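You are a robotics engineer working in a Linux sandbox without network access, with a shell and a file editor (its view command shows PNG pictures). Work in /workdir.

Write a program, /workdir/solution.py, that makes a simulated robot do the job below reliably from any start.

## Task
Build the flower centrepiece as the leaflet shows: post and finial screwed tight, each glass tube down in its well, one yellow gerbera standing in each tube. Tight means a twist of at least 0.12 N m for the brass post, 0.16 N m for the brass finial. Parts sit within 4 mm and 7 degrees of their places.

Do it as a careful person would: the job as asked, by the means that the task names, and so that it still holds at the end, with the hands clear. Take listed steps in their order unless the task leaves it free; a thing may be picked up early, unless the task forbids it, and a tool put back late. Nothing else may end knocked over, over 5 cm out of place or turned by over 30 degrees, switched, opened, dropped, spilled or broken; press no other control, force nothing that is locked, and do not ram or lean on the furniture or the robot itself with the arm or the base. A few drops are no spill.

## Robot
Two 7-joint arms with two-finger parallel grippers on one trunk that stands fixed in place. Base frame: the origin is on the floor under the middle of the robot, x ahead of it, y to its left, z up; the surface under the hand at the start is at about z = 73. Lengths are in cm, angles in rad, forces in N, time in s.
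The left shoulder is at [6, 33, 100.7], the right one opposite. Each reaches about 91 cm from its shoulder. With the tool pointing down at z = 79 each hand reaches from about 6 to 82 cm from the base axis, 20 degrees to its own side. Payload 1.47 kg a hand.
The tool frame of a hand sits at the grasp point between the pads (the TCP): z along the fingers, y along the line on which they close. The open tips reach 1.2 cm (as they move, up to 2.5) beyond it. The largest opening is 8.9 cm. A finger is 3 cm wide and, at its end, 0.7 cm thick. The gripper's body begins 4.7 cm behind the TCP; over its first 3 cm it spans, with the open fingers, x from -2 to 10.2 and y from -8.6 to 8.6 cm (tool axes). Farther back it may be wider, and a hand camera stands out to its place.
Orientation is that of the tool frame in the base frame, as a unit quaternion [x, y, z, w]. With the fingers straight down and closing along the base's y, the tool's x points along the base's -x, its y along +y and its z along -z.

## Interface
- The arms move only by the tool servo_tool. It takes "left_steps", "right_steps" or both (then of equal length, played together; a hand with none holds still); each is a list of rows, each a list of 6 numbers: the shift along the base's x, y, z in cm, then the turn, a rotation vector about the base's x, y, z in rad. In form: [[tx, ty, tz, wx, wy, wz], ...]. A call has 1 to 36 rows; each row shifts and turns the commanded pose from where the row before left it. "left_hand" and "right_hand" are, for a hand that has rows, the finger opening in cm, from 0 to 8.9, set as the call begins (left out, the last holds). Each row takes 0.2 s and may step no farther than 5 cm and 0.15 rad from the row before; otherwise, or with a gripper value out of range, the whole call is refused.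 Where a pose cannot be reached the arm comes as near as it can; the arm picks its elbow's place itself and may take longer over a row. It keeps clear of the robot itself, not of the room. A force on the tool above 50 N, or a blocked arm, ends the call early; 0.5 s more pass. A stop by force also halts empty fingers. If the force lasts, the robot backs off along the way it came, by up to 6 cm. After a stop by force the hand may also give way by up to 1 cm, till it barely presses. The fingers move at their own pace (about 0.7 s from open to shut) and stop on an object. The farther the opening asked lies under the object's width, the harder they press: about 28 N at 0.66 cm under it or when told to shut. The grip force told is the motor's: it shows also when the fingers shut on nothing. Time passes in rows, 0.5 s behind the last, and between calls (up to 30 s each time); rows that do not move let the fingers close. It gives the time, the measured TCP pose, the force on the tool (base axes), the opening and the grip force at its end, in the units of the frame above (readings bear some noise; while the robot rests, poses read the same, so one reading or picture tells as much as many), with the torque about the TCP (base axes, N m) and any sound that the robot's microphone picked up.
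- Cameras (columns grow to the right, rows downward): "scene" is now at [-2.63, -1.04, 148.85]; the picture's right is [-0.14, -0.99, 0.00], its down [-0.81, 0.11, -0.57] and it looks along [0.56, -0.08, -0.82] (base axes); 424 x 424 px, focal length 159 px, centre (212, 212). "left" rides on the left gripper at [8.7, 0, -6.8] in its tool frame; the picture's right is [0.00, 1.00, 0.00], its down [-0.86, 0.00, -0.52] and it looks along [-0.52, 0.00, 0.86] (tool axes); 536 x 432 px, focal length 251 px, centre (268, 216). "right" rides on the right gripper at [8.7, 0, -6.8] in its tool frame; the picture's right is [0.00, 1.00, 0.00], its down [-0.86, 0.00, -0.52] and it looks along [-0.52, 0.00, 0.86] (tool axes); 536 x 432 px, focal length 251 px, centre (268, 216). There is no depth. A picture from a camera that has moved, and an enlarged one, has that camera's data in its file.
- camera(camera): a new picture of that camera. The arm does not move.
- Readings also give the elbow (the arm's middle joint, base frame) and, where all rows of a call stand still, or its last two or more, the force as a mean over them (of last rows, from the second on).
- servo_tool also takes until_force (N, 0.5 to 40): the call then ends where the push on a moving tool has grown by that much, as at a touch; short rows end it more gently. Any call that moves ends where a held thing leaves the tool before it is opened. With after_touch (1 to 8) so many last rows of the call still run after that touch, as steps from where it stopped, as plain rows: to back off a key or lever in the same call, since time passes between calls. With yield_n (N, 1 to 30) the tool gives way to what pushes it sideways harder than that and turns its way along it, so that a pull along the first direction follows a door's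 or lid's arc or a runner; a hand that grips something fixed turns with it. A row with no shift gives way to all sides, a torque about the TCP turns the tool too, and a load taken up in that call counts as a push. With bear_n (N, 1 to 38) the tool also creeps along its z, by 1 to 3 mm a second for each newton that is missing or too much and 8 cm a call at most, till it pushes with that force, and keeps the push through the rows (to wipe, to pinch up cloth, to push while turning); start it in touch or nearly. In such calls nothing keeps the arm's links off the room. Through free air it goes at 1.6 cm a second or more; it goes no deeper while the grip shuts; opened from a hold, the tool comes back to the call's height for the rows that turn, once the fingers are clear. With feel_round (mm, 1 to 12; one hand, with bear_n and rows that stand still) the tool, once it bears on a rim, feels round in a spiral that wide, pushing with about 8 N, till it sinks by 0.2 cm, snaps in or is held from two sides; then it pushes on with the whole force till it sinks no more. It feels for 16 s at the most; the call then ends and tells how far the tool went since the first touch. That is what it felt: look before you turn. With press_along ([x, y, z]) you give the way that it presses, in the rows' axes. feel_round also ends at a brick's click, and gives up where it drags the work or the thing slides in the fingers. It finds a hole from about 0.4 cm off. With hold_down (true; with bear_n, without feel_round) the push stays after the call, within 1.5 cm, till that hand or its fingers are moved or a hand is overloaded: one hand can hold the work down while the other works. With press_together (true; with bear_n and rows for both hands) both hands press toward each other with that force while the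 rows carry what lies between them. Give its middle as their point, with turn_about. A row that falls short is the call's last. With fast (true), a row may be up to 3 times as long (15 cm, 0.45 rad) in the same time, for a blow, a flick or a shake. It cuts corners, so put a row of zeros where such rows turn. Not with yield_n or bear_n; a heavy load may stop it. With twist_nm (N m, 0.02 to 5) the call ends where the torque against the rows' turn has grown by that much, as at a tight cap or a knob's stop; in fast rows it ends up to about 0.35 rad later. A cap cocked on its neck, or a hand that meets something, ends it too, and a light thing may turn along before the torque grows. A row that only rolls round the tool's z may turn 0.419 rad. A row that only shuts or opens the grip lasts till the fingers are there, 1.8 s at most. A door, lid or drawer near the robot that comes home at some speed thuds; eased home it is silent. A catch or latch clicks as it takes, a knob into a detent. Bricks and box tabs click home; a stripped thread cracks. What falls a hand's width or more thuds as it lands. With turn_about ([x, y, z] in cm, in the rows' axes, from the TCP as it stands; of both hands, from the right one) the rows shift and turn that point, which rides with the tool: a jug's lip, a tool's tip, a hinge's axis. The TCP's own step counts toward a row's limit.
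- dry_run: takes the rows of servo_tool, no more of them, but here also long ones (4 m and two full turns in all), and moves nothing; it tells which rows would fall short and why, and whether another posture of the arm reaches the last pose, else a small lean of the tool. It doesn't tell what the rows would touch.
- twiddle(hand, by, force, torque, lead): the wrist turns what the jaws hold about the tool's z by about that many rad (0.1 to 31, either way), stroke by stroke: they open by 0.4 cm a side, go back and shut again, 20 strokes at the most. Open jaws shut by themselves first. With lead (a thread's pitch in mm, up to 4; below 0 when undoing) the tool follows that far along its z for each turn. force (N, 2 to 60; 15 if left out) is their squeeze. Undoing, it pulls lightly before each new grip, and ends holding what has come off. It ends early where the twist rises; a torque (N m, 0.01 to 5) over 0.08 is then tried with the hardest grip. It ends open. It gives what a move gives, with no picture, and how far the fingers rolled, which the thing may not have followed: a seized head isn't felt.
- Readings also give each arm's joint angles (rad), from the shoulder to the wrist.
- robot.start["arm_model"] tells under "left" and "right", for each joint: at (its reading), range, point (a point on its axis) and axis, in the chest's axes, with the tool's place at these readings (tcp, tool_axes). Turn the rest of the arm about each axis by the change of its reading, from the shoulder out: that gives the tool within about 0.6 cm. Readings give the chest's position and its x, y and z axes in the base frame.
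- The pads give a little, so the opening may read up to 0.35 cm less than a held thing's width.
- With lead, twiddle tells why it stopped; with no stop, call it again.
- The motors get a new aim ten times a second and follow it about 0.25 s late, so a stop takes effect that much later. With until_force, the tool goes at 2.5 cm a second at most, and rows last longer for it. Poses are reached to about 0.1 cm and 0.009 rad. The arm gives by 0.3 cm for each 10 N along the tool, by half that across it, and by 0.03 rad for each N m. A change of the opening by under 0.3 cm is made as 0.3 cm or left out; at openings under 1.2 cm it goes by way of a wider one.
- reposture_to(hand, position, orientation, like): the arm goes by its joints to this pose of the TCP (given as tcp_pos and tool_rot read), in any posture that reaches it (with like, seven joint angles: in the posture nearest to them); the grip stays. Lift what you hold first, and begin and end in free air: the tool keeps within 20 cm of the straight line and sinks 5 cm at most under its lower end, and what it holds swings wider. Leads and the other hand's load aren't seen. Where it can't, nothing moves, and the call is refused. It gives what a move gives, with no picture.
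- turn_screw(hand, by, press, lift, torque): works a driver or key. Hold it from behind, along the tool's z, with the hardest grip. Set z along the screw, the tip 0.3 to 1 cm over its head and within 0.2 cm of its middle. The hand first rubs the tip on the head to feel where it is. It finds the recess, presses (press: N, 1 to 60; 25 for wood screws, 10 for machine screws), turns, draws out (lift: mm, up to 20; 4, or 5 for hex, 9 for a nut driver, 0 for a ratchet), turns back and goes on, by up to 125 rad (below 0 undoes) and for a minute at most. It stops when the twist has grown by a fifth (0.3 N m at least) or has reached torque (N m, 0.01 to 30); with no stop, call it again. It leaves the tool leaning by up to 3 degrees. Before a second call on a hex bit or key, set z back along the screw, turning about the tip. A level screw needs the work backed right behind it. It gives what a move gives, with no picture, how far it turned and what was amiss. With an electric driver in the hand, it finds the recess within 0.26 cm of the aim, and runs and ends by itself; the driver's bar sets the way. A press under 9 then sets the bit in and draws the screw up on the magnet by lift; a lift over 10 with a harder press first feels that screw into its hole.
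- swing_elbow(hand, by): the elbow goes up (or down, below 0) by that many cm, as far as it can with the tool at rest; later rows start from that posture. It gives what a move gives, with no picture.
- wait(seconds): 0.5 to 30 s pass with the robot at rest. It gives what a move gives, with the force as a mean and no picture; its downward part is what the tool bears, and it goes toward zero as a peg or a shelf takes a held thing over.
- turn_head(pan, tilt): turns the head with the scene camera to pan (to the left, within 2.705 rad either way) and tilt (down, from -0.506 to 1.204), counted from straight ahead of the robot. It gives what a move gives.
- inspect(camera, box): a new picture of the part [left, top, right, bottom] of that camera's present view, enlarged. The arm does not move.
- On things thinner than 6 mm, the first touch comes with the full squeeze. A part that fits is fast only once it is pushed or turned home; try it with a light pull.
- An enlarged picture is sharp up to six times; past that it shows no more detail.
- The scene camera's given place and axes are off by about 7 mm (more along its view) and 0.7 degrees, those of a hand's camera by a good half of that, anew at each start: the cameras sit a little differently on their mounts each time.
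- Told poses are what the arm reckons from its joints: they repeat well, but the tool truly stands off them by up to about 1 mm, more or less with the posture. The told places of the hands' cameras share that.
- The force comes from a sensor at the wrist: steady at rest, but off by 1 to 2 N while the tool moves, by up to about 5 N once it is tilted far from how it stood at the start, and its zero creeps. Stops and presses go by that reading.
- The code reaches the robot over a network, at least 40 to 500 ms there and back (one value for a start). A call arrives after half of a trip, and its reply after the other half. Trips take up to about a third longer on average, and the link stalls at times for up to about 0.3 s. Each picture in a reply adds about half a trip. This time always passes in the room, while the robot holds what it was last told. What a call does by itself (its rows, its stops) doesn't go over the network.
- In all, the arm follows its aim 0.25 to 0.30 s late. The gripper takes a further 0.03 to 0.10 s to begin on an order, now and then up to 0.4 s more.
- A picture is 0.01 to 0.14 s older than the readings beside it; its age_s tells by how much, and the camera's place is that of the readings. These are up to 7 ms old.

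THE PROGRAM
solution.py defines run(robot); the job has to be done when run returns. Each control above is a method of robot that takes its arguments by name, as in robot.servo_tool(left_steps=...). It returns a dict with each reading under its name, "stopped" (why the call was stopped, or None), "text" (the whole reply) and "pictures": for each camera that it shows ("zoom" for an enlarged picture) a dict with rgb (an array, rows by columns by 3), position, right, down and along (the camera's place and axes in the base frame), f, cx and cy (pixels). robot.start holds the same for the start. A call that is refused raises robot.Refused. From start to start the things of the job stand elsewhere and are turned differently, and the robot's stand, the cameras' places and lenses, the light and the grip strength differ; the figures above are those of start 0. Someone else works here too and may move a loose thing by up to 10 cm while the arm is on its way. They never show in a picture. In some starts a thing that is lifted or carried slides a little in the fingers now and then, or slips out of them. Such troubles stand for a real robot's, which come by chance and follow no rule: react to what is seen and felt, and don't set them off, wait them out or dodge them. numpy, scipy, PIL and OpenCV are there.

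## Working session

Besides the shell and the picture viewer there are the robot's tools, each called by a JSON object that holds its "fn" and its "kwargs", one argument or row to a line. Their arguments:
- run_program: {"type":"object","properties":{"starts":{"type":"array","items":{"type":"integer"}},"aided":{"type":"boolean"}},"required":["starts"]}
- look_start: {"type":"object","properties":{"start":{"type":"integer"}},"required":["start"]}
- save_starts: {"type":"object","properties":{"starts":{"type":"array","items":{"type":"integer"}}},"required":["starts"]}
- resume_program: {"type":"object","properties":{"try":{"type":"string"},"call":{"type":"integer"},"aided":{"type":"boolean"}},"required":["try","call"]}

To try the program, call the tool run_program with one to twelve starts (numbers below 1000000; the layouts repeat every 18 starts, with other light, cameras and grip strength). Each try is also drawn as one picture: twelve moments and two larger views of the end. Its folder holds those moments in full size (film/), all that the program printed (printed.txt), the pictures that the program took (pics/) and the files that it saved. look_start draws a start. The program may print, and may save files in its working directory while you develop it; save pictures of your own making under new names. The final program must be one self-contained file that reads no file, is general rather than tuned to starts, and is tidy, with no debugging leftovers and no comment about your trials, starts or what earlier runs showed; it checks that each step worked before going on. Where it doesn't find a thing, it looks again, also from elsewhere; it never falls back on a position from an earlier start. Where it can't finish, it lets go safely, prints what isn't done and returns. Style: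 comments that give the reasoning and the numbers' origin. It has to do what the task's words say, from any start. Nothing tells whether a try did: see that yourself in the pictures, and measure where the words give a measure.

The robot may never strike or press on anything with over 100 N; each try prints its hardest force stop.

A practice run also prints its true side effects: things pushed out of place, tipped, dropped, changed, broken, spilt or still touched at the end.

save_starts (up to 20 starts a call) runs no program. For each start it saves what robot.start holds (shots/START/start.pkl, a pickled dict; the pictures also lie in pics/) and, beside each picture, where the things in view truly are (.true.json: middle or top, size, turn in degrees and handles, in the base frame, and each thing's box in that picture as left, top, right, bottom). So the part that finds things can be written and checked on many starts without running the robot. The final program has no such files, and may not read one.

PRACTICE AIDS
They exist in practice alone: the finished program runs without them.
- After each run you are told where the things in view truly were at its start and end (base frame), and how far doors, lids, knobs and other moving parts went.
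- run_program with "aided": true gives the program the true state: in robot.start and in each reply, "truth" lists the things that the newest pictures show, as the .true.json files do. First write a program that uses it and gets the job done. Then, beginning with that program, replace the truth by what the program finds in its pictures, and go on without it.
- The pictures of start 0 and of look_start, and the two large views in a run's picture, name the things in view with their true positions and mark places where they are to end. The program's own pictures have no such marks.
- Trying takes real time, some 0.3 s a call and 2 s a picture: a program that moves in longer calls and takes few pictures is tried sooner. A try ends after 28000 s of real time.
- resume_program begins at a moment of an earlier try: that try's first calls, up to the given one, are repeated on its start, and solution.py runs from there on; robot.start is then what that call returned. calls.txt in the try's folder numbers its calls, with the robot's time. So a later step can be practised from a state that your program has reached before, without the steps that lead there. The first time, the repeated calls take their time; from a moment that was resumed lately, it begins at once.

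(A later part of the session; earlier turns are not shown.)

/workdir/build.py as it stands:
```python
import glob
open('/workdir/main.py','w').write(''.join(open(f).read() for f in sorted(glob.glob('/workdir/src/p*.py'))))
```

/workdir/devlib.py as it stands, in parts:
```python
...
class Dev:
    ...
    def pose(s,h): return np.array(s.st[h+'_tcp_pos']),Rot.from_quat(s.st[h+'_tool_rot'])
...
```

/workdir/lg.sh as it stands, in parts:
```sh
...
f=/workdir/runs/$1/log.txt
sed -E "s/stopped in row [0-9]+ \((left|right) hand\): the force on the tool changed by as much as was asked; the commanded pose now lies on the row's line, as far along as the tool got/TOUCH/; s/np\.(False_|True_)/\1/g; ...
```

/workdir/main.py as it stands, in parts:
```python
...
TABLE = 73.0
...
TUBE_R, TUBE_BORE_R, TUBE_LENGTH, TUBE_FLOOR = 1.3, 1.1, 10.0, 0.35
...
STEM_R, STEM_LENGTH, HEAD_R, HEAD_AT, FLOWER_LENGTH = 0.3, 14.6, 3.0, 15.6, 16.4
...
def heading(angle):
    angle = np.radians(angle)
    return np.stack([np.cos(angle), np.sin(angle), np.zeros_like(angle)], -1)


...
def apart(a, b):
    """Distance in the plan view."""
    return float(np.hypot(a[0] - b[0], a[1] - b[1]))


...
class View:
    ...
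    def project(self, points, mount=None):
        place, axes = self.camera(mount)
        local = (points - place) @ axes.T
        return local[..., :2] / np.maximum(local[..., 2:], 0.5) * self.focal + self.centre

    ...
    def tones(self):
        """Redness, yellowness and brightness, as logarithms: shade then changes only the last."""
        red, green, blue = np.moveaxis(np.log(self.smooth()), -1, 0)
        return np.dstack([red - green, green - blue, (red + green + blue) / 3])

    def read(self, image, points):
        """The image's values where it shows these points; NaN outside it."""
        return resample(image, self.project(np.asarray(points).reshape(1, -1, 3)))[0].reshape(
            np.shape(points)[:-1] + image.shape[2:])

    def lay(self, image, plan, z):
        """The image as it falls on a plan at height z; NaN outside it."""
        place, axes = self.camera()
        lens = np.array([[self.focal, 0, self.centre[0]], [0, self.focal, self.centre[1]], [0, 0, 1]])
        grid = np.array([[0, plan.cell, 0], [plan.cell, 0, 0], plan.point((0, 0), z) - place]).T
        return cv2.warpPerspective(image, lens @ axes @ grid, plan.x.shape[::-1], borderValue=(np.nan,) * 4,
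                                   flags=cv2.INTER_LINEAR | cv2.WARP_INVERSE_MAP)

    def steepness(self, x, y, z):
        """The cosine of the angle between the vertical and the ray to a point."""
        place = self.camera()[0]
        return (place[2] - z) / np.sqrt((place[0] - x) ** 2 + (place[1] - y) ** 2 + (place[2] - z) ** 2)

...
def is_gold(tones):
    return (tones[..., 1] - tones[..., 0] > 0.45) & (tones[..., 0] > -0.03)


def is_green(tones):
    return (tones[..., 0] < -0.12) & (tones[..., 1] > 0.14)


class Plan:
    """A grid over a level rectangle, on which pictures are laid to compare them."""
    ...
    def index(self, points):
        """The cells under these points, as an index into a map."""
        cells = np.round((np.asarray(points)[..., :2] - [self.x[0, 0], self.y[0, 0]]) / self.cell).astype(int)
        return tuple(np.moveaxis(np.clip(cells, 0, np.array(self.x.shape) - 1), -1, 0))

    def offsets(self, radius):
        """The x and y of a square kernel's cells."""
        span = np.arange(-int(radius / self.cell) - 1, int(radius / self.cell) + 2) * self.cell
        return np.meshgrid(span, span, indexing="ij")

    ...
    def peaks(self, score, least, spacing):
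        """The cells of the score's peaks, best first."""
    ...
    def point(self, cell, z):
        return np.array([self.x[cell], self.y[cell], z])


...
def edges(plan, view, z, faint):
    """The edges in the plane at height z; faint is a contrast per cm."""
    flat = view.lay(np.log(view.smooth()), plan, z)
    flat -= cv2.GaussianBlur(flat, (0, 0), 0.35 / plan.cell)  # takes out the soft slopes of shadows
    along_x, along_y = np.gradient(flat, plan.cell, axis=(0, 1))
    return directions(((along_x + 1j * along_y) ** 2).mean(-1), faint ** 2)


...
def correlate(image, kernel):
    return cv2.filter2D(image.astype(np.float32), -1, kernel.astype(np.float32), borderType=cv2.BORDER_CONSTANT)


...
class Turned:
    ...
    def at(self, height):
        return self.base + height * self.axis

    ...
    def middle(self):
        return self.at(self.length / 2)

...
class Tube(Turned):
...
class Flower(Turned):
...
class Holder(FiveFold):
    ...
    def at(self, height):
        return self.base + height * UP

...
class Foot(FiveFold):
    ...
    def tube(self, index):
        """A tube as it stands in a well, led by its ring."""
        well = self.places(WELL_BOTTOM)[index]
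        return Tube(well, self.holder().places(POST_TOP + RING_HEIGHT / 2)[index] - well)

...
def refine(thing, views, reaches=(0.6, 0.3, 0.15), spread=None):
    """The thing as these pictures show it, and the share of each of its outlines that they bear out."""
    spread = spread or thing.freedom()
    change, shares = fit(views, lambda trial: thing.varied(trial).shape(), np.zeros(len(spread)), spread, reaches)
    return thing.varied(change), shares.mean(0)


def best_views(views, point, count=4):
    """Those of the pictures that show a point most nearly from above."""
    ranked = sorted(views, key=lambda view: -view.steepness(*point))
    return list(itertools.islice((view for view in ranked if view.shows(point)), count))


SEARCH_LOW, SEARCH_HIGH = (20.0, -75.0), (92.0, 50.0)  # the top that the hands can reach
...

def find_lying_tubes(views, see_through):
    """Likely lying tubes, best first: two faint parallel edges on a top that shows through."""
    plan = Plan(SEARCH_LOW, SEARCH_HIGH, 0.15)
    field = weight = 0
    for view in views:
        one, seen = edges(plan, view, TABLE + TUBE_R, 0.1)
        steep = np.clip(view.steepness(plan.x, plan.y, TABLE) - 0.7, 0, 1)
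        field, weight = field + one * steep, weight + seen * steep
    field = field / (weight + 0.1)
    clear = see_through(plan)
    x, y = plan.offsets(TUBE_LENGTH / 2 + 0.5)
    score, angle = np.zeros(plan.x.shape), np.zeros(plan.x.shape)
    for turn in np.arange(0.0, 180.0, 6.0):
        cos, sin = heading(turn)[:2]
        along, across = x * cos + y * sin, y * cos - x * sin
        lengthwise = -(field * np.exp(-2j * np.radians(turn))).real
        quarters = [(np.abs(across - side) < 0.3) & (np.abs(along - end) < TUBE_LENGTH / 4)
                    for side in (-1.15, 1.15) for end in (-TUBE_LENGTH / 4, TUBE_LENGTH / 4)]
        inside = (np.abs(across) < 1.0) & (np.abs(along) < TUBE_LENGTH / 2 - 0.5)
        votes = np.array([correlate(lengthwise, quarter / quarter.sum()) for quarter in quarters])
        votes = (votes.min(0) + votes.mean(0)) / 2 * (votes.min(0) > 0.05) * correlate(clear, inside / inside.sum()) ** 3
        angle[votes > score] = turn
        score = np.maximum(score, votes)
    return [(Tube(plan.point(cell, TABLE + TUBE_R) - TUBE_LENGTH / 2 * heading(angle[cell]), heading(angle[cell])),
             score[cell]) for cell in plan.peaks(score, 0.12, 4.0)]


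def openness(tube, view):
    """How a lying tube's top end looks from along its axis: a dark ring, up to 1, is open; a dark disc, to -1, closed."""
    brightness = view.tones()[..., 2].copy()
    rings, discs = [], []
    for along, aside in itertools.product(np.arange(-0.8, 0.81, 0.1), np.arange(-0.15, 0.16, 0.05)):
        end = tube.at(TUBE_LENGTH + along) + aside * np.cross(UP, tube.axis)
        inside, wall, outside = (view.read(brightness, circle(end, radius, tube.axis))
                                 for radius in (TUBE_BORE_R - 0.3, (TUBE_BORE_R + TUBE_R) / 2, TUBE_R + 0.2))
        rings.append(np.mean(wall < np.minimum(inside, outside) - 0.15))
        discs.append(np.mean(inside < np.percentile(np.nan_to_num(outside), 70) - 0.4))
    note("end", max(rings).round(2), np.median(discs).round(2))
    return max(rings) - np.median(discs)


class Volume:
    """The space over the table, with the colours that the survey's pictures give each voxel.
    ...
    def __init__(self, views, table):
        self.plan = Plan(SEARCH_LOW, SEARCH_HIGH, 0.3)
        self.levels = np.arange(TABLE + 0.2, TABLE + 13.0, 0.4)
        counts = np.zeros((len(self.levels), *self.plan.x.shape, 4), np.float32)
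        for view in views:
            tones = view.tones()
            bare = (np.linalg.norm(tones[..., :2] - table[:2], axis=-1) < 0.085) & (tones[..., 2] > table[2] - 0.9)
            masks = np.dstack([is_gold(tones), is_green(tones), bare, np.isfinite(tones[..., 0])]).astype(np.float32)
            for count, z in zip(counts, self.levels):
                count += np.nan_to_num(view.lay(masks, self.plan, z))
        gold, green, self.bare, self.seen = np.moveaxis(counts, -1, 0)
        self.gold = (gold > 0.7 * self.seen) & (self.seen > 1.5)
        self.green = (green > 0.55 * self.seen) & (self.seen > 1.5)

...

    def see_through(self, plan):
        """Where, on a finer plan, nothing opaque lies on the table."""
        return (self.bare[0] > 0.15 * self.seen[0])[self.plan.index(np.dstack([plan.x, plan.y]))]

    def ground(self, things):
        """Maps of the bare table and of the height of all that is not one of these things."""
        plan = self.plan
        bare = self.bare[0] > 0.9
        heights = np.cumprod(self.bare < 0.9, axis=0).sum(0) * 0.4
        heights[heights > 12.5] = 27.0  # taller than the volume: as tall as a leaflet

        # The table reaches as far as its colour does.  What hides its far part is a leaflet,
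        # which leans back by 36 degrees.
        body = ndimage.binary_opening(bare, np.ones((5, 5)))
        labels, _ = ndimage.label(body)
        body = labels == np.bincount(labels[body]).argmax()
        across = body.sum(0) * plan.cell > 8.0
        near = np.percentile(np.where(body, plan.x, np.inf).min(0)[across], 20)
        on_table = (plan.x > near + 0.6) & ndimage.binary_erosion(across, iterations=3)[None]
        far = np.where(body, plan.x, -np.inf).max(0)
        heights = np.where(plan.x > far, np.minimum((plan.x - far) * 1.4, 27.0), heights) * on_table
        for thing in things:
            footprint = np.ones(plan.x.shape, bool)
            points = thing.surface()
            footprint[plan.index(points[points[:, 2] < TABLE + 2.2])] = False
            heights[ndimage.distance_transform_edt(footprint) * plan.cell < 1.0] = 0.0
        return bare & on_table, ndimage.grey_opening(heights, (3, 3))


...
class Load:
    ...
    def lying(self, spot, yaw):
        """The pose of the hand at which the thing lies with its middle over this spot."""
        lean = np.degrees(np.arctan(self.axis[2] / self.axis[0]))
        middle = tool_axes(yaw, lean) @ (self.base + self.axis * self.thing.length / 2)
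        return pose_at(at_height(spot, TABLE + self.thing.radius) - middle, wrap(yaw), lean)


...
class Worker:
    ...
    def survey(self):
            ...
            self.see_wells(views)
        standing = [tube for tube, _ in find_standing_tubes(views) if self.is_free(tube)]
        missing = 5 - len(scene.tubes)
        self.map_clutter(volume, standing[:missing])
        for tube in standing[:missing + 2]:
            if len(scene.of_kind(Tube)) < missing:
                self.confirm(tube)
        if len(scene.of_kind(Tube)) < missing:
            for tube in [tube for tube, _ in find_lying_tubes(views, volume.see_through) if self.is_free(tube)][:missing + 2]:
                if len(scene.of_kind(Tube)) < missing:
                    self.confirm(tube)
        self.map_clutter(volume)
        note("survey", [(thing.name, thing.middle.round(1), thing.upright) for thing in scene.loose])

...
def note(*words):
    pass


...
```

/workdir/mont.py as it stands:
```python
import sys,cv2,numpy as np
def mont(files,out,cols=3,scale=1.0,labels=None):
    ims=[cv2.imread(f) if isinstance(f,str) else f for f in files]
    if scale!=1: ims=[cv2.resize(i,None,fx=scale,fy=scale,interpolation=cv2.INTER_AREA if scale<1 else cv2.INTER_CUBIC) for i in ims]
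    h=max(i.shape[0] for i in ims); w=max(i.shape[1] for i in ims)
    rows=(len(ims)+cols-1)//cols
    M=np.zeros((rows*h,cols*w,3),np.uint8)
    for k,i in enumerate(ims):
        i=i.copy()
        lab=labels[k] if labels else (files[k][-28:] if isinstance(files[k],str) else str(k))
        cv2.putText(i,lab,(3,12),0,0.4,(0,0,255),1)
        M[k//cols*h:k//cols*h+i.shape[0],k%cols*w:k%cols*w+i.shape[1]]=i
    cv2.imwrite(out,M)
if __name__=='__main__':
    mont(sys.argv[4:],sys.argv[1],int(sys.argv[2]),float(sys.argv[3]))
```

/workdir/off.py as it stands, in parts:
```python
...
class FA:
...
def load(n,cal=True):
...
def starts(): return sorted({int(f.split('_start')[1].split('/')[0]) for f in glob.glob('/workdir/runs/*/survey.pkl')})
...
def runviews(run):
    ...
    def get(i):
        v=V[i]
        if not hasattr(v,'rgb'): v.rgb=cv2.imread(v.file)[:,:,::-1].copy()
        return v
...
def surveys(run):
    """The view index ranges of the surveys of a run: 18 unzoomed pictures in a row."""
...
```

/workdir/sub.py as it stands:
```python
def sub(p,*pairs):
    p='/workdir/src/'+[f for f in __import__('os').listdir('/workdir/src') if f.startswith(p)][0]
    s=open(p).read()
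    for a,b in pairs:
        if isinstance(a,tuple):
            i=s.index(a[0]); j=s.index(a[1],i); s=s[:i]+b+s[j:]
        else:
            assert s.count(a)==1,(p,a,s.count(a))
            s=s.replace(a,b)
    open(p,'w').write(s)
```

View /workdir/view/a.png

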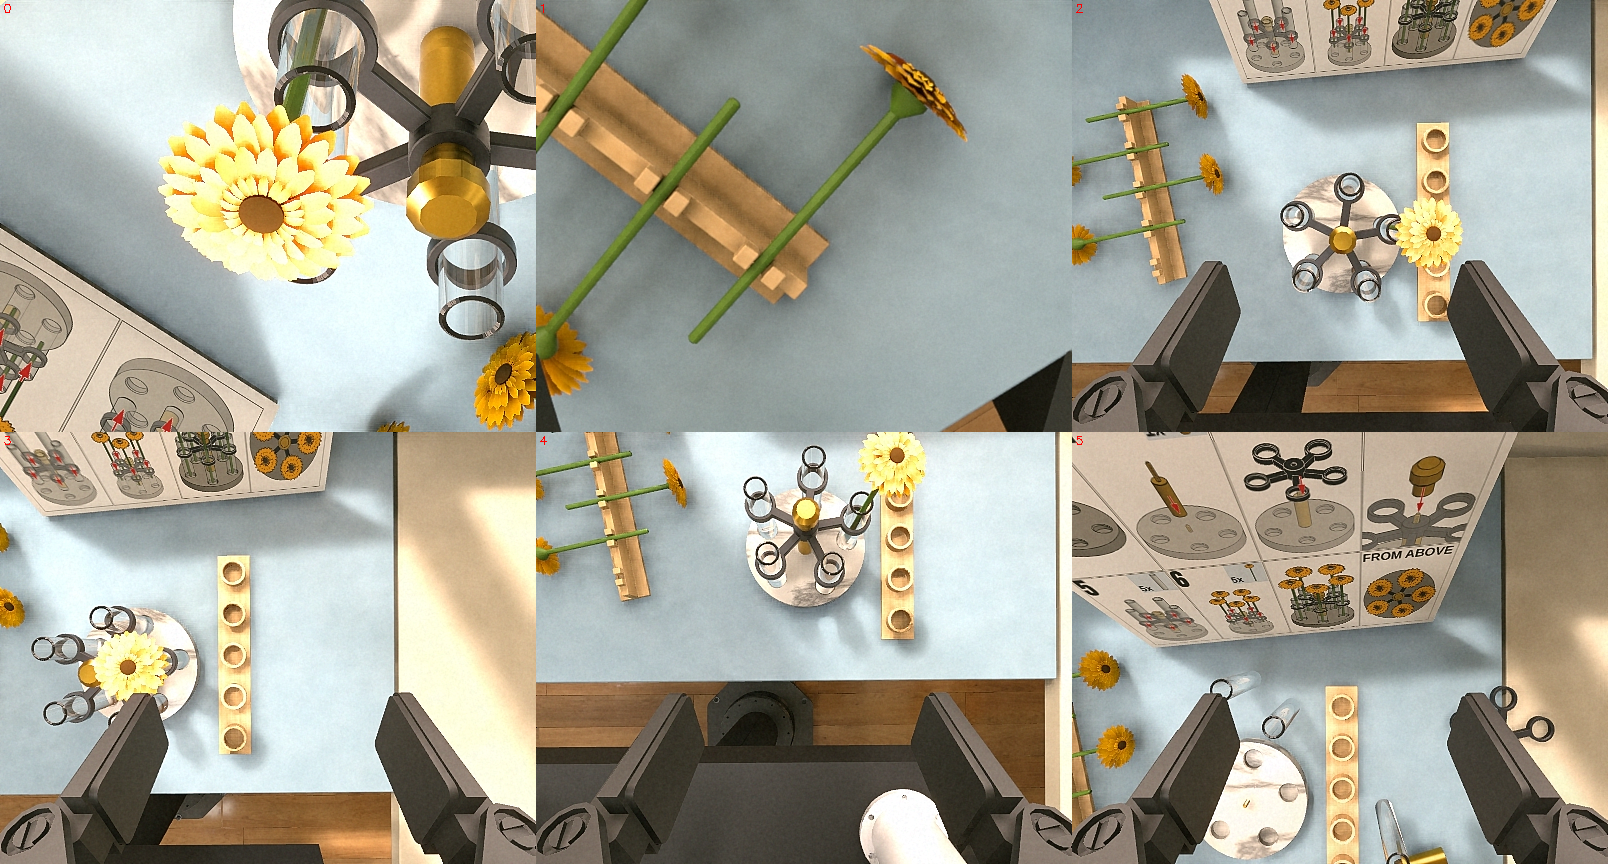

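```bash
cd /workdir && python3 - <<'E'
from sub import sub
sub('p5',(('def has_flower','def finial_attitudes'),'''def head_score(tube, views):
    """How well a head shows over a tube, from 0 to 1: a dark heart amid petals, yellow or bleached by glare."""
    top = tube.at(TUBE_FLOOR + FLOWER_LENGTH - 0.3)
    plan = Plan(top - 5.0, top + 5.0, 0.1)
    radii = np.hypot(*plan.offsets(2.3))
    ring, heart = (radii > 1.0) & (radii < 2.3), radii < 0.4
    scores = []
    for view in best_views(views, top, 3):
        redness, yellowness, brightness = np.moveaxis(view.lay(view.tones(), plan, top[2]), -1, 0)
        glare = view.lay(view.rgb[..., 0].astype(np.float32), plan, top[2]) > 235
        petals = correlate(((yellowness > 0.4) | glare) & (redness > -0.15), ring / ring.sum())
        contrast = correlate(np.nan_to_num(brightness, nan=4.0), ring / ring.sum() - heart / heart.sum())
        # A stem that leans as far as its tube allows has its head 1.9 cm off the middle.
        scores.append((petals * np.clip(contrast / 0.3, 0, 1))[np.hypot(plan.x - top[0], plan.y - top[1]) < 2.3].max())
    return float(np.median(scores)) if scores else 0.0


def has_flower(tube, views):
    note("head", round(head_score(tube, views), 2))
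    return head_score(tube, views) > 0.65


'''))
E
ls runs | tail -40; cat > t10.py <<'E'
from off import *
import re
for d in sorted(glob.glob('runs/02[3-6]*')):
    run=os.path.basename(d)
    if not os.path.exists(d+'/views.pkl'): continue
    L=[int(m) for m in re.findall(r' v(\d+) head',open(d+'/log.txt').read())]
    if not L: continue
    try: get,D=runviews(run+'/')
    except Exception as e: print(run,e); continue
    foot=D['scene'].foot
    print(run)
    for n in sorted(set(L)):
        v=get(n-1)
        survey=abs(v.pose[4]-31.1)<.5 and abs(v.pose[3])<1 and v.side=='left'
        V=[get(i) for i in range(n-18,n)] if survey else [v]
        print('  ',n,'S' if survey else ' ',np.array([head_score(foot.tube(w),V) for w in range(5)]).round(2))
E
python3 t10.py
```

```text
011_start35
011_start37
012_start21
013_start21
014_start20
014_start21
015_start21
016_start21
017_start21
018_start21
019_start20
020_start20
021_start19
021_start20
021_start21
021_start22
022_start22
023_start22
024_start19
024_start23
024_start24
024_start25
024_start26
024_start27
024_start28
024_start29
025_start1
025_start10
025_start30
025_start31
026_start1
026_start19
026_start28
026_start30
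026_start31
026_start32
026_start33
026_start34
026_start35
026_start36
024_start23
   79   [0.26 0.   0.   0.24 1.  ]
   84   [0.   0.   0.05 1.   0.84]
   89   [0.92 0.41 0.   0.   0.54]
   94   [0.  0.4 1.  0.  0. ]
   99   [0.46 1.   0.73 0.   0.  ]
   100   [1. 1. 1. 1. 1.]
024_start24
   127   [0.   0.   0.   0.03 1.  ]
   132   [0.98 0.01 0.   0.   0.47]
   137   [0.   0.   0.   1.   0.83]
   142   [0.   0.   1.   0.45 0.  ]
   147   [0.98 1.   0.69 0.   0.  ]
   148   [1. 1. 1. 1. 1.]
024_start25
   93 S [0.24 0.01 0.27 0.03 0.12]
   125 S [0.   0.25 0.22 0.15 0.06]
024_start26
   81   [0. 0. 0. 0. 1.]
   86   [1.   0.   0.   0.   0.74]
   91   [0.   0.   0.25 0.98 0.49]
   96   [0.44 0.91 0.19 0.   0.  ]
   101   [0.   0.95 1.   0.77 0.  ]
   102   [1.   1.   1.   0.99 0.99]
024_start27
   77   [0.   0.   0.   0.29 1.  ]
   82   [1.   0.   0.   0.   0.83]
   87   [0.   0.   0.   1.   0.99]
   92   [0.   1.   0.01 0.   0.  ]
   97   [0.   1.   1.   0.81 0.  ]
   98   [1. 1. 1. 1. 1.]
024_start28
   124 S [0.32 0.27 0.54 0.37 0.41]
   156 S [0.46 0.36 0.44 0.45 0.28]
024_start29
   102   [0.   0.   0.   0.25 0.83]
   107   [0.68 0.   0.   0.   0.49]
   112   [0.   0.   0.04 1.   0.51]
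   133 S [0.99 0.04 0.   0.85 0.95]
   160 S [0.79 0.   0.05 0.83 0.87]
   183 S [0.99 0.1  0.01 0.98 0.84]
026_start1
   94 S [0.2  0.   0.19 0.15 0.02]
   116 S [0.12 0.18 0.11 0.11 0.09]
026_start19
   115   [0.27 0.   0.   0.16 1.  ]
   120   [0.   0.   0.   1.   0.98]
   125   [0.97 0.32 0.   0.   0.5 ]
   130   [0.   0.31 1.   0.57 0.  ]
   135   [0.81 1.   0.56 0.   0.  ]
   136   [1. 1. 1. 1. 1.]
026_start28
   90   [0.   0.   0.59 0.99 0.05]
   108 S [0.39 0.44 0.49 0.92 0.38]
   130 S [0.15 0.17 0.47 0.96 0.33]
026_start30
   79   [0.   0.   0.   0.19 1.  ]
   84   [0.   0.   0.   1.   0.93]
   89   [0.88 0.   0.   0.   0.6 ]
   94   [0.   0.03 1.   0.58 0.  ]
   99   [0.68 1.   0.49 0.   0.  ]
   100   [1. 1. 1. 1. 1.]
026_start31
   77   [0. 0. 0. 0. 1.]
   82   [0.99 0.   0.   0.   0.91]
   87   [0.   0.   0.   1.   0.49]
   108 S [1.   0.26 0.2  1.   1.  ]
   113   [0.44 0.9  0.   0.   0.  ]
   118   [0.   0.9  0.99 0.75 0.  ]
   119   [1. 1. 1. 1. 1.]
026_start32
   82   [0.38 0.   0.   0.28 1.  ]
   87   [0.94 0.   0.   0.   0.78]
   92   [0.   0.   0.16 1.   0.82]
   97   [0.42 1.   0.05 0.   0.  ]
   102   [0.   0.99 1.   0.98 0.  ]
   103   [1. 1. 1. 1. 1.]
026_start34
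   77   [0.   0.   0.   1.   0.03]
   82   [0.02 0.   0.   0.6  1.  ]
   87   [0.   0.11 1.   0.44 0.  ]
   92   [1.   0.14 0.   0.   0.49]
   111 S [1.   0.21 1.   1.   1.  ]
   116   [0.99 1.   0.78 0.   0.  ]
   117   [1. 1. 1. 1. 1.]
026_start35
   93 S [0.09 0.27 0.02 0.08 0.13]
   114 S [0.21 0.04 0.22 0.19 0.07]
026_start36
   77   [0.33 0.   0.   0.26 1.  ]
   82   [1.   0.   0.   0.   0.69]
   87   [0.   0.   0.   1.   0.55]
   92   [0.   0.95 0.02 0.   0.  ]
   97   [0.   0.95 0.95 0.86 0.  ]
   98   [1. 1. 1. 1. 1.]
```

```bash
cd /workdir && python3 - <<'E'
from sub import sub
sub('p5',('''        # A stem that leans as far''','''        brown = correlate(redness + yellowness > 0.25, heart / heart.sum())  # unlike the black holder
        # A stem that leans as far'''),('(petals * np.clip(contrast / 0.3, 0, 1))[np.hypot','(petals * brown * np.clip(contrast / 0.3, 0, 1))[np.hypot'))
E
python3 t10.py | tr '\n' ' ' | sed 's/02[46]_start/\n&/g; s/  */ /g'
```

```text
024_start23 79 [0.25 0. 0. 0.15 1. ] 84 [0. 0. 0. 1. 0.84] 89 [0.92 0.41 0. 0. 0.54] 94 [0. 0.4 1. 0. 0. ] 99 [0.46 1. 0.73 0. 0. ] 100 [1. 1. 1. 1. 1.] 
024_start24 127 [0. 0. 0. 0.01 1. ] 132 [0.98 0. 0. 0. 0.32] 137 [0. 0. 0. 1. 0.83] 142 [0. 0. 1. 0.11 0. ] 147 [0.98 1. 0.69 0. 0. ] 148 [1. 1. 1. 1. 1.] 
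024_start25 93 S [0.21 0. 0.24 0. 0. ] 125 S [0. 0.03 0. 0.05 0. ] 
024_start26 81 [0. 0. 0. 0. 1.] 86 [1. 0. 0. 0. 0.74] 91 [0. 0. 0.25 0.98 0.27] 96 [0.24 0.91 0.19 0. 0. ] 101 [0. 0.95 1. 0.77 0. ] 102 [1. 1. 1. 0.99 0.99] 
024_start27 77 [0. 0. 0. 0.25 1. ] 82 [1. 0. 0. 0. 0.83] 87 [0. 0. 0. 1. 0.99] 92 [0. 1. 0. 0. 0.] 97 [0. 1. 1. 0.81 0. ] 98 [1. 1. 1. 1. 1.] 
024_start28 124 S [0.15 0.25 0.5 0.31 0.34] 156 S [0.01 0.34 0.42 0.16 0.01] 
024_start29 102 [0. 0. 0. 0.23 0.83] 107 [0.68 0. 0. 0. 0.49] 112 [0. 0. 0.02 1. 0.35] 133 S [0.99 0.03 0. 0.85 0.95] 160 S [0.79 0. 0. 0.83 0.87] 183 S [0.99 0. 0. 0.98 0.84] 
026_start1 94 S [0.01 0. 0.13 0.04 0. ] 116 S [0. 0.12 0.11 0. 0. ] 
026_start19 115 [0.27 0. 0. 0.02 1. ] 120 [0. 0. 0. 1. 0.98] 125 [0.97 0.32 0. 0. 0.49] 130 [0. 0.31 1. 0.11 0. ] 135 [0.81 1. 0.56 0. 0. ] 136 [1. 1. 1. 1. 1.] 
026_start28 90 [0. 0. 0.54 0.99 0. ] 108 S [0. 0.33 0.27 0.92 0.27] 130 S [0. 0. 0.45 0.96 0.08] 
026_start30 79 [0. 0. 0. 0.08 1. ] 84 [0. 0. 0. 1. 0.93] 89 [0.88 0. 0. 0. 0.6 ] 94 [0. 0.03 1. 0.4 0. ] 99 [0.68 1. 0.49 0. 0. ] 100 [1. 1. 1. 1. 1.] 
026_start31 77 [0. 0. 0. 0. 1.] 82 [0.99 0. 0. 0. 0.91] 87 [0. 0. 0. 1. 0.4] 108 S [1. 0. 0. 1. 1.] 113 [0.11 0.9 0. 0. 0. ] 118 [0. 0.9 0.99 0.75 0. ] 119 [1. 1. 1. 1. 1.] 
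026_start32 82 [0.35 0. 0. 0.25 1. ] 87 [0.94 0. 0. 0. 0.78] 92 [0. 0. 0.13 1. 0.82] 97 [0.1 1. 0.02 0. 0. ] 102 [0. 0.99 1. 0.98 0. ] 103 [1. 1. 1. 1. 1.] 
026_start34 77 [0. 0. 0. 1. 0.] 82 [0. 0. 0. 0.6 1. ] 87 [0. 0.05 1. 0.11 0. ] 92 [1. 0.13 0. 0. 0.35] 111 S [1. 0. 1. 1. 1.] 116 [0.99 1. 0.78 0. 0. ] 117 [1. 1. 1. 1. 1.] 
026_start35 93 S [0.05 0.1 0. 0.08 0.01] 114 S [0.02 0.03 0.04 0.19 0.03] 
026_start36 77 [0.33 0. 0. 0.25 1. ] 82 [1. 0. 0. 0. 0.69] 87 [0. 0. 0. 1. 0.49] 92 [0. 0.95 0.01 0. 0. ] 97 [0. 0.95 0.95 0.86 0. ] 98 [1. 1. 1. 1. 1.] 
```

```bash
cd /workdir && python3 - <<'E'
from sub import sub
sub('p4',('''    def shape(self, length=STEM_LENGTH):''','''    stereo = [1.0, 1.0, 0.5, 0.2, 0.1]  # its freedom in pictures from several places: it may lie at any height and tilt

    def shape(self, length=STEM_LENGTH):'''))
sub('p5',('(1.0, 0.6, 0.3, 0.15), [1.0, 1.0, 0.5, 0.2, 0.1])','(1.0, 0.6, 0.3, 0.15), Flower.stereo)'))
sub('p7',('''        found = refine(thing, views, (0.8, 0.4, 0.2, 0.12))[0]
        shares = refine(found, views[-1:], ())[1]
''','''        spread = Flower.stereo if isinstance(thing, Flower) and len(views) > 1 else None
        found = refine(thing, views, (0.8, 0.4, 0.2, 0.12), spread)[0]
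        shares = refine(found, views[-1:], (0.15,))[1]
'''))
E
cat > t10.py <<'E'
from off import *
get,D,S=surveys('026_start1/'); print(S, D['table'])
V=[get(i) for i in range(*S[0])]
p=np.array([68,-23.3,74.3])
B=best_views(V,p,4)
ims=[]
for v in B:
    u,w=v.project(p).astype(int); im=np.pad(v.rgb[:,:,::-1],((100,100),(100,100),(0,0)))[w:w+200,u:u+200]; ims.append(cv2.resize(im,None,fx=2,fy=2,interpolation=cv2.INTER_CUBIC))
vol=Volume(V,D['table'])
plan=Plan(SEARCH_LOW,SEARCH_HIGH,0.15)
for t,s in find_lying_tubes(V,vol.see_through): print(t.middle,t.axis,s)
ims.append(cv2.resize(top(vol.see_through(plan)*255.),None,fx=.8,fy=.8))
mont(ims[:4],'view/a.png',4,1.0); cv2.imwrite('view/b.png',ims[4])
E
python3 t10.py; grep -m3 -i "glass" runs/026_start1/*.txt | cut -c1-200
```

```text
[(0, 18), (76, 94), (98, 116)] [-0.172 -0.12   5.218]
[ 42.2 -46.2  74.3] [1. 0. 0.] 0.22037790715694427
[ 58.7  -46.05  74.3 ] [1. 0. 0.] 0.19247221946716309
[ 34.85 -46.35  74.3 ] [1. 0. 0.] 0.18977972865104675
[29.3 12.3 74.3] [-0.105  0.995  0.   ] 0.18636123836040497
[ 67.4 -45.9  74.3] [-0.995  0.105  0.   ] 0.18423150479793549
[ 47.9 -45.6  74.3] [0.951 0.309 0.   ] 0.17582125961780548
[ 71.45 -46.2   74.3 ] [1. 0. 0.] 0.1733359694480896
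[ 62.75 -45.75  74.3 ] [0.995 0.105 0.   ] 0.16888412833213806
[ 33.95 -37.05  74.3 ] [1. 0. 0.] 0.15825988352298737
[29.   16.35 74.3 ] [-0.105  0.995  0.   ] 0.1436823606491089
[28.85  0.   74.3 ] [0. 1. 0.] 0.13818319141864777
[28.7  -9.75 74.3 ] [0. 1. 0.] 0.12727203965187073
```

View /workdir/view/a.png

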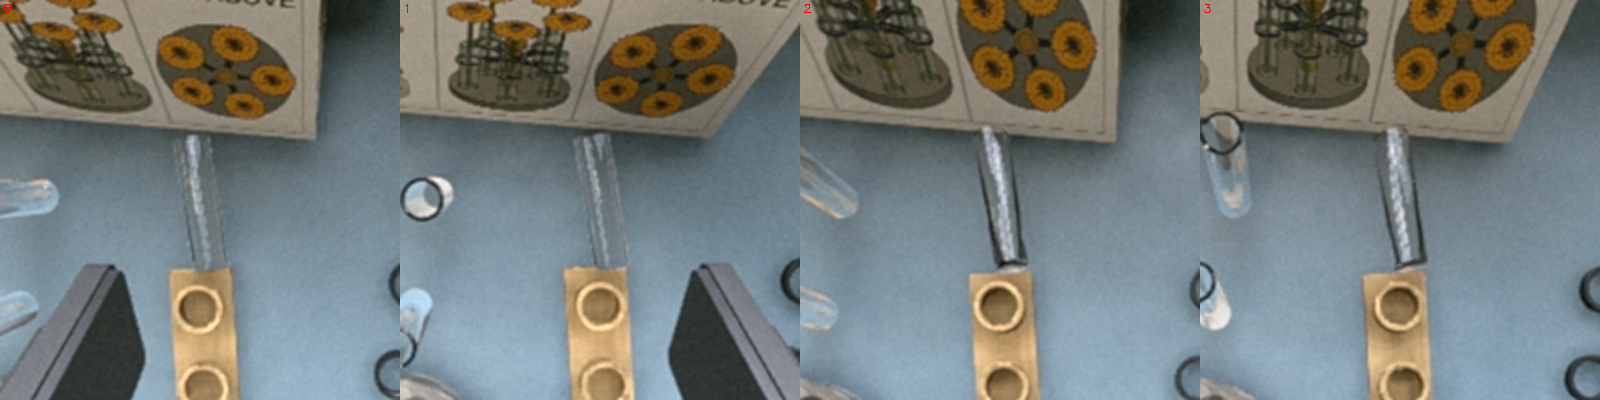

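View /workdir/view/b.png

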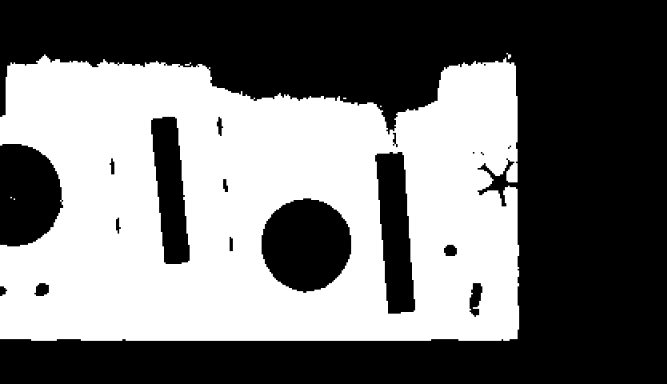

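```bash
cd /workdir && for d in runs/*; do if [ -f $d/views.pkl ]; then n=$(grep -c -E "^#[0-9]+ t[0-9]+ v[0-9]+ ends " $d/log.txt); [ $n -gt 0 ] && echo $d && grep -E " ends " $d/log.txt | sed -E 's/np.float64//g' | cut -c1-170 | head -8; fi; done; python3 - <<'E'
from off import *
for n in starts():
    V,T,A=load(n)
    print(n,[(t['centre'],t['yaw']) for t in T['glass'] if t['tilt']>30],end='; ')
E
```

```text
runs/025_start10
#121 t210 v34 ends [ 36.  -24.9  74.3] [0.01 1.   0.  ] [(1.0), (0.25)] TRUE [36.1, -24.8, 74.3] yaw 179.0 tilt 90 z [72.5, 76.1]
#239 t400 v63 ends [ 36.1 -24.9  74.3] [0.01 1.   0.  ] [(1.0), (0.23333333333333334)] TRUE [36.1, -24.8, 74.3] yaw 179.0 tilt 90 z [72.5, 76.1]
#330 t550 v89 ends [ 36.  -24.9  74.3] [0.01 1.   0.  ] [(0.9833333333333333), (0.21666666666666667)] TRUE [36.1, -24.8, 74.3] yaw 179.0 tilt 90 z [72.5, 76.1]
#418 t699 v114 ends [ 36.1 -24.9  74.3] [0.01 1.   0.  ] [(1.0), (0.23333333333333334)] TRUE [36.1, -24.8, 74.3] yaw 179.0 tilt 90 z [72.5, 76.1]
runs/025_start30
#886 t1330 v211 ends [ 46.7 -18.6  74.3] [-0.93  0.38  0.  ] [(0.23333333333333334), (0.05)] TRUE [46.1, -18.3, 74.3] yaw -112.0 tilt 90 z [72.5, 76.1]
#1025 t1538 v244 ends [ 46.6 -18.5  74.3] [-0.93  0.38  0.  ] [(0.23333333333333334), (0.05)] TRUE [46.1, -18.3, 74.3] yaw -112.0 tilt 90 z [72.5, 76.1]
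runs/026_start19
#129 t201 v36 ends [ 68.  -23.2  74.3] [0.98 0.18 0.  ] [(0.4833333333333334), (0.06666666666666671)] TRUE [68.0, -23.3, 74.3] yaw -80.0 tilt 90 z [72.7, 75.8]
#241 t376 v64 ends [ 68.  -23.2  74.3] [0.99 0.17 0.  ] [(0.5), (0.08333333333333337)] TRUE [68.0, -23.3, 74.3] yaw -80.0 tilt 90 z [72.7, 75.8]
runs/026_start28
#129 t227 v36 ends [ 36.1 -24.9  74.3] [0.01 1.   0.  ] [(0.7833333333333332), (-0.21666666666666662)] TRUE [36.1, -24.8, 74.3] yaw 179.0 tilt 90 z [72.5, 76.1]
18 []; 19 [([68.0, -23.3, 74.3], -80.0)]; 20 []; 21 []; 22 []; 23 []; 24 []; 25 []; 26 []; 27 []; 28 [([36.1, -24.8, 74.3], 179.0)]; 29 []; 30 []; 31 []; 32 []; 33 []; 34 []; 35 []; 37 [([68.0, -23.3, 74.3], -80.0)]; 
```

```bash
cd /workdir && python3 - <<'E'
from sub import sub
sub('p5',('''            masks = np.dstack([is_gold(tones), is_green(tones), bare, np.isfinite(tones[..., 0])]).astype(np.float32)
''','''            wood = (tones[..., 0] > 0.08) & (tones[..., 1] > 0.18)
            masks = np.dstack([is_gold(tones), is_green(tones), wood, bare, np.isfinite(tones[..., 0])]).astype(np.float32)
'''),('*self.plan.x.shape, 4), np.float32)','*self.plan.x.shape, 5), np.float32)'))
E
cat > t11.py <<'E'
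from off import *
C=[]
for run,p,rng in (('026_start1/',(68,-23.3),slice(0,3)),('025_start10/',(36.1,-24.8),slice(0,2)),('025_start30/',(46.1,-18.3),slice(-2,None)),('026_start19/',(68,-23.3),slice(0,2)),('026_start28/',(36.1,-24.8),slice(0,1)),('024_start19/',(68,-23.3),slice(0,2)),('024_start28/',(36.1,-24.8),slice(0,2))):
    get,D,S=surveys(run)
    for s in S[rng]:
        V=[get(i) for i in range(*s)]
        C.append((run,s,p,V,D['table'],D['scene'].foot))
pickle.dump(C,open('/tmp/lying.pkl','wb')); print([(c[0],c[1]) for c in C])
E
git diff --stat 2>/dev/null; python3 - <<'E'
from sub import sub
sub('p5',('''            wood = (tones[..., 0] > 0.08) & (tones[..., 1] > 0.18)
            masks = np.dstack([is_gold(tones), is_green(tones), wood, bare, np.isfinite(tones[..., 0])]).astype(np.float32)
''','''            masks = np.dstack([is_gold(tones), is_green(tones), bare, np.isfinite(tones[..., 0])]).astype(np.float32)
'''),('*self.plan.x.shape, 5), np.float32)','*self.plan.x.shape, 4), np.float32)'))
E
python3 t11.py
cat > t10.py <<'E'
from off import *
C=pickle.load(open('/tmp/lying.pkl','rb'))
ims=[]
for run,s,p,V,table,foot in C[::2]:
    plan=Plan(SEARCH_LOW,SEARCH_HIGH,0.3)
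    L=np.array([v.lay(v.tones(),plan,TABLE+.6) for v in V])
    import warnings; warnings.simplefilter('ignore')
    m=np.nanmedian(L,0)
    print(run,table,m[plan.index(np.array(p)+np.array([[0,0],[1,0],[0,1],[0,-.6],[-.6,0]]))].round(2).tolist())
    ims.append(top(np.dstack([128+(m[...,0]-table[0])*400,128+(m[...,1]-table[1])*400,128+(m[...,2]-table[2])*100])))
mont(ims,'view/a.png',3,1.2)
E
python3 t10.py
```

```text
[('026_start1/', (0, 18)), ('026_start1/', (76, 94)), ('026_start1/', (98, 116)), ('025_start10/', (0, 18)), ('025_start10/', (38, 56)), ('025_start30/', (186, 204)), ('025_start30/', (219, 237)), ('026_start19/', (0, 18)), ('026_start19/', (39, 57)), ('026_start28/', (0, 18)), ('024_start19/', (0, 18)), ('024_start19/', (48, 66)), ('024_start28/', (0, 18)), ('024_start28/', (43, 61))]
026_start1/ [-0.172 -0.12   5.218] [[-0.07999999821186066, -0.05000000074505806, 4.980000019073486], [-0.07000000029802322, -0.03999999910593033, 4.869999885559082], [-0.10000000149011612, -0.05000000074505806, 4.730000019073486], [-0.07999999821186066, -0.05000000074505806, 4.820000171661377], [-0.07000000029802322, -0.05999999865889549, 4.929999828338623]]
026_start1/ [-0.172 -0.12   5.218] [[-0.07999999821186066, -0.05999999865889549, 4.920000076293945], [-0.07999999821186066, -0.03999999910593033, 4.800000190734863], [-0.10000000149011612, -0.03999999910593033, 4.75], [-0.07999999821186066, -0.03999999910593033, 4.800000190734863], [-0.07999999821186066, -0.07000000029802322, 4.989999771118164]]
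025_start10/ [-0.164 -0.113  5.151] [[-0.11999999731779099, -0.09000000357627869, 5.119999885559082], [-0.14000000059604645, -0.09000000357627869, 4.920000076293945], [-0.10999999940395355, -0.09000000357627869, 5.130000114440918], [-0.12999999523162842, -0.09000000357627869, 5.079999923706055], [-0.10000000149011612, -0.07999999821186066, 5.150000095367432]]
025_start30/ [-0.167 -0.122  5.017] [[-0.12999999523162842, -0.10999999940395355, 5.059999942779541], [-0.12999999523162842, -0.10000000149011612, 5.059999942779541], [-0.14000000059604645, -0.10000000149011612, 5.070000171661377], [-0.10999999940395355, -0.09000000357627869, 5.059999942779541], [-0.11999999731779099, -0.10000000149011612, 5.079999923706055]]
026_start19/ [-0.169 -0.122  5.072] [[-0.10999999940395355, -0.07999999821186066, 4.949999809265137], [-0.11999999731779099, -0.07999999821186066, 4.929999828338623], [-0.15000000596046448, -0.09000000357627869, 4.820000171661377], [-0.10999999940395355, -0.07000000029802322, 4.869999885559082], [-0.10999999940395355, -0.07999999821186066, 4.960000038146973]]
024_start19/ [-0.168 -0.122  5.082] [[-0.10999999940395355, -0.07999999821186066, 4.880000114440918], [-0.10000000149011612, -0.07999999821186066, 4.929999828338623], [-0.14000000059604645, -0.10000000149011612, 4.820000171661377], [-0.11999999731779099, -0.07999999821186066, 4.869999885559082], [-0.10000000149011612, -0.07999999821186066, 4.869999885559082]]
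024_start28/ [-0.085 -0.102  5.362] [[-0.05000000074505806, -0.07999999821186066, 5.409999847412109], [-0.05000000074505806, -0.07999999821186066, 5.289999961853027], [-0.05000000074505806, -0.09000000357627869, 5.420000076293945], [-0.05999999865889549, -0.07999999821186066, 5.409999847412109], [-0.03999999910593033, -0.07999999821186066, 5.440000057220459]]
```

View /workdir/view/a.png

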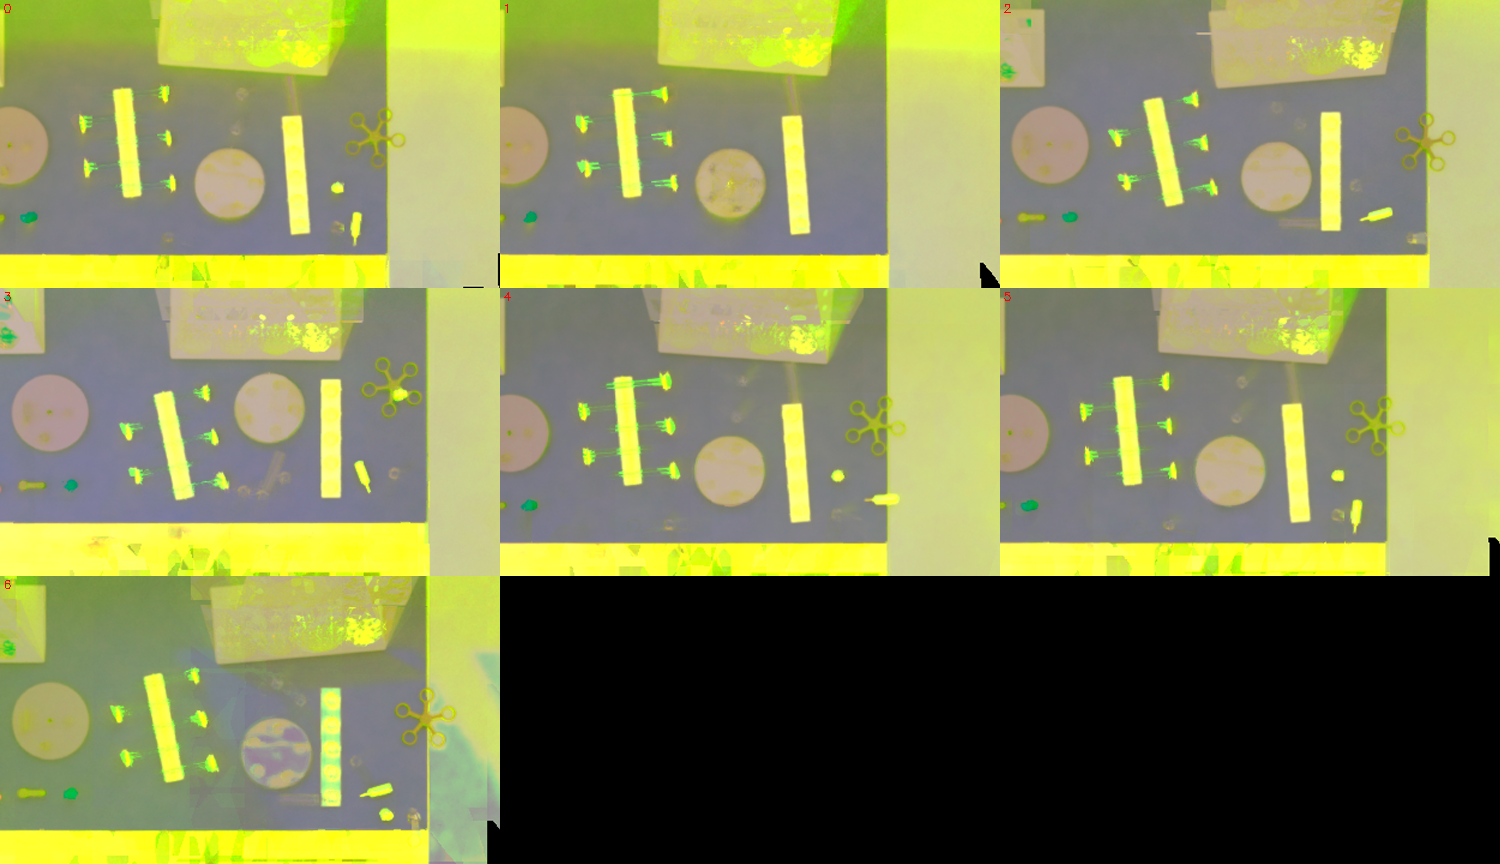

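```bash
cd /workdir && python3 - <<'E'
from sub import sub
sub('p5',(('def find_lying_tubes','def openness'),'''def find_lying_tubes(views, table):
    """Likely lying tubes, best first: two faint parallel edges, between which the glass greys the table's blue."""
    plan = Plan(SEARCH_LOW, SEARCH_HIGH, 0.15)
    field = redness = weight = 0
    for view in views:
        one, seen = edges(plan, view, TABLE + TUBE_R, 0.1)
        steep = np.clip(view.steepness(plan.x, plan.y, TABLE) - 0.7, 0, 1) * seen
        red = np.clip(view.lay(view.tones(), plan, TABLE + TUBE_R)[..., 0], -0.3, 0.1)
        field, redness, weight = field + one * steep, redness + np.nan_to_num(red) * steep, weight + steep
    field, redness = field / (weight + 0.1), redness / (weight + 1e-6)
    clear = redness < table[0] / 4
    x, y = plan.offsets(TUBE_LENGTH / 2 + 1.0)
    score, angle = np.zeros(plan.x.shape), np.zeros(plan.x.shape)
    for turn in np.arange(0.0, 180.0, 6.0):
        cos, sin = heading(turn)[:2]
        along, across = x * cos + y * sin, y * cos - x * sin

        def strip(image, side, width, ends=(-TUBE_LENGTH / 2, TUBE_LENGTH / 2)):
            kernel = (np.abs(across - side) < width / 2) & (along > min(ends)) & (along < max(ends))
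            return correlate(image, kernel / kernel.sum())

        lengthwise = -(field * np.exp(-2j * np.radians(turn))).real
        votes = np.array([strip(lengthwise, side, 0.6, (0.0, end))
                          for side in (-1.15, 1.15) for end in (-TUBE_LENGTH / 2, TUBE_LENGTH / 2)])
        votes = (votes.min(0) + votes.mean(0)) / 2 * (votes.min(0) > 0.03) * strip(clear, 0.0, 2.0) ** 3
        inside, beside = (np.minimum(strip(redness, -side, 0.8), strip(redness, side, 0.8)) for side in (0.5, 2.2))
        votes *= np.clip((inside - beside) / 0.02, 0.2, 1.0)
        angle[votes > score] = turn
        score = np.maximum(score, votes)
    return [(Tube(plan.point(cell, TABLE + TUBE_R) - TUBE_LENGTH / 2 * heading(angle[cell]), heading(angle[cell])),
             score[cell]) for cell in plan.peaks(score, 0.06, 4.0)]


'''),(('    def see_through','    def ground'),''))
sub('p7',('find_lying_tubes(views, volume.see_through)','find_lying_tubes(views, self.table)'))
E
cat > t10.py <<'E'
from off import *
C=pickle.load(open('/tmp/lying.pkl','rb'))
for run,s,p,V,table,foot in C:
    t0=time.time(); L=find_lying_tubes(V,table)
    print(run,s,'%.1fs'%(time.time()-t0),' '.join('%s(%.0f,%.0f)%.2f'%('*' if apart(t.middle,p)<2 else '',*t.middle[:2],sc) for t,sc in L[:6]))
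E
python3 t10.py
```

```text
026_start1/ (0, 18) 5.1s *(68,-23)0.41 (62,-46)0.24 (28,-11)0.20 (44,-47)0.17 (66,-46)0.17 (56,-44)0.17
026_start1/ (76, 94) 5.1s *(68,-23)0.39 (56,-47)0.22 (52,-47)0.21 (46,-47)0.21 (38,-47)0.20 (60,-47)0.20
026_start1/ (98, 116) 5.0s *(68,-23)0.41 (27,-7)0.20 (28,4)0.14 (28,-11)0.14 (28,9)0.13 (28,-3)0.12
025_start10/ (0, 18) 4.8s *(36,-25)0.48 (53,-55)0.23 (38,41)0.23 (87,37)0.22 (37,-21)0.21 (28,4)0.21
025_start10/ (38, 56) 4.8s *(36,-25)0.50 (38,41)0.28 (37,-21)0.20 (53,-55)0.18 (28,-2)0.17 (63,-56)0.15
025_start30/ (186, 204) 4.7s *(47,-19)0.37 (43,41)0.28 (68,-49)0.20 (73,-56)0.16 (53,33)0.14 (87,38)0.14
025_start30/ (219, 237) 4.8s *(47,-19)0.39 (42,41)0.29 (68,-49)0.20 (43,-18)0.17 (70,-56)0.16 (85,9)0.16
026_start19/ (0, 18) 4.8s *(68,-23)0.35 (63,-46)0.25 (80,-34)0.23 (26,5)0.21 (58,-44)0.20 (67,-46)0.19
026_start19/ (39, 57) 4.9s *(68,-23)0.37 (63,-46)0.25 (80,-34)0.25 (67,-46)0.23 (71,-47)0.22 (75,-47)0.22
026_start28/ (0, 18) 5.0s *(36,-25)0.49 (87,37)0.22 (36,-21)0.20 (87,3)0.15 (82,0)0.12 (78,-2)0.12
024_start19/ (0, 18) 5.1s *(68,-23)0.34 (63,-46)0.24 (80,-34)0.24 (27,3)0.21 (58,-44)0.20 (67,-46)0.19
024_start19/ (48, 66) 5.2s *(68,-23)0.37 (79,-34)0.25 (66,-47)0.22 (57,-47)0.21 (52,-47)0.21 (62,-47)0.20
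024_start28/ (0, 18) 5.1s *(36,-25)0.47 (37,-21)0.18 (87,3)0.15 (82,0)0.12 (87,37)0.12 (78,-2)0.11
024_start28/ (43, 61) 5.2s *(36,-25)0.51 (37,-21)0.20 (51,-55)0.13 (47,-57)0.10 (78,-1)0.10 (35,-29)0.10
```

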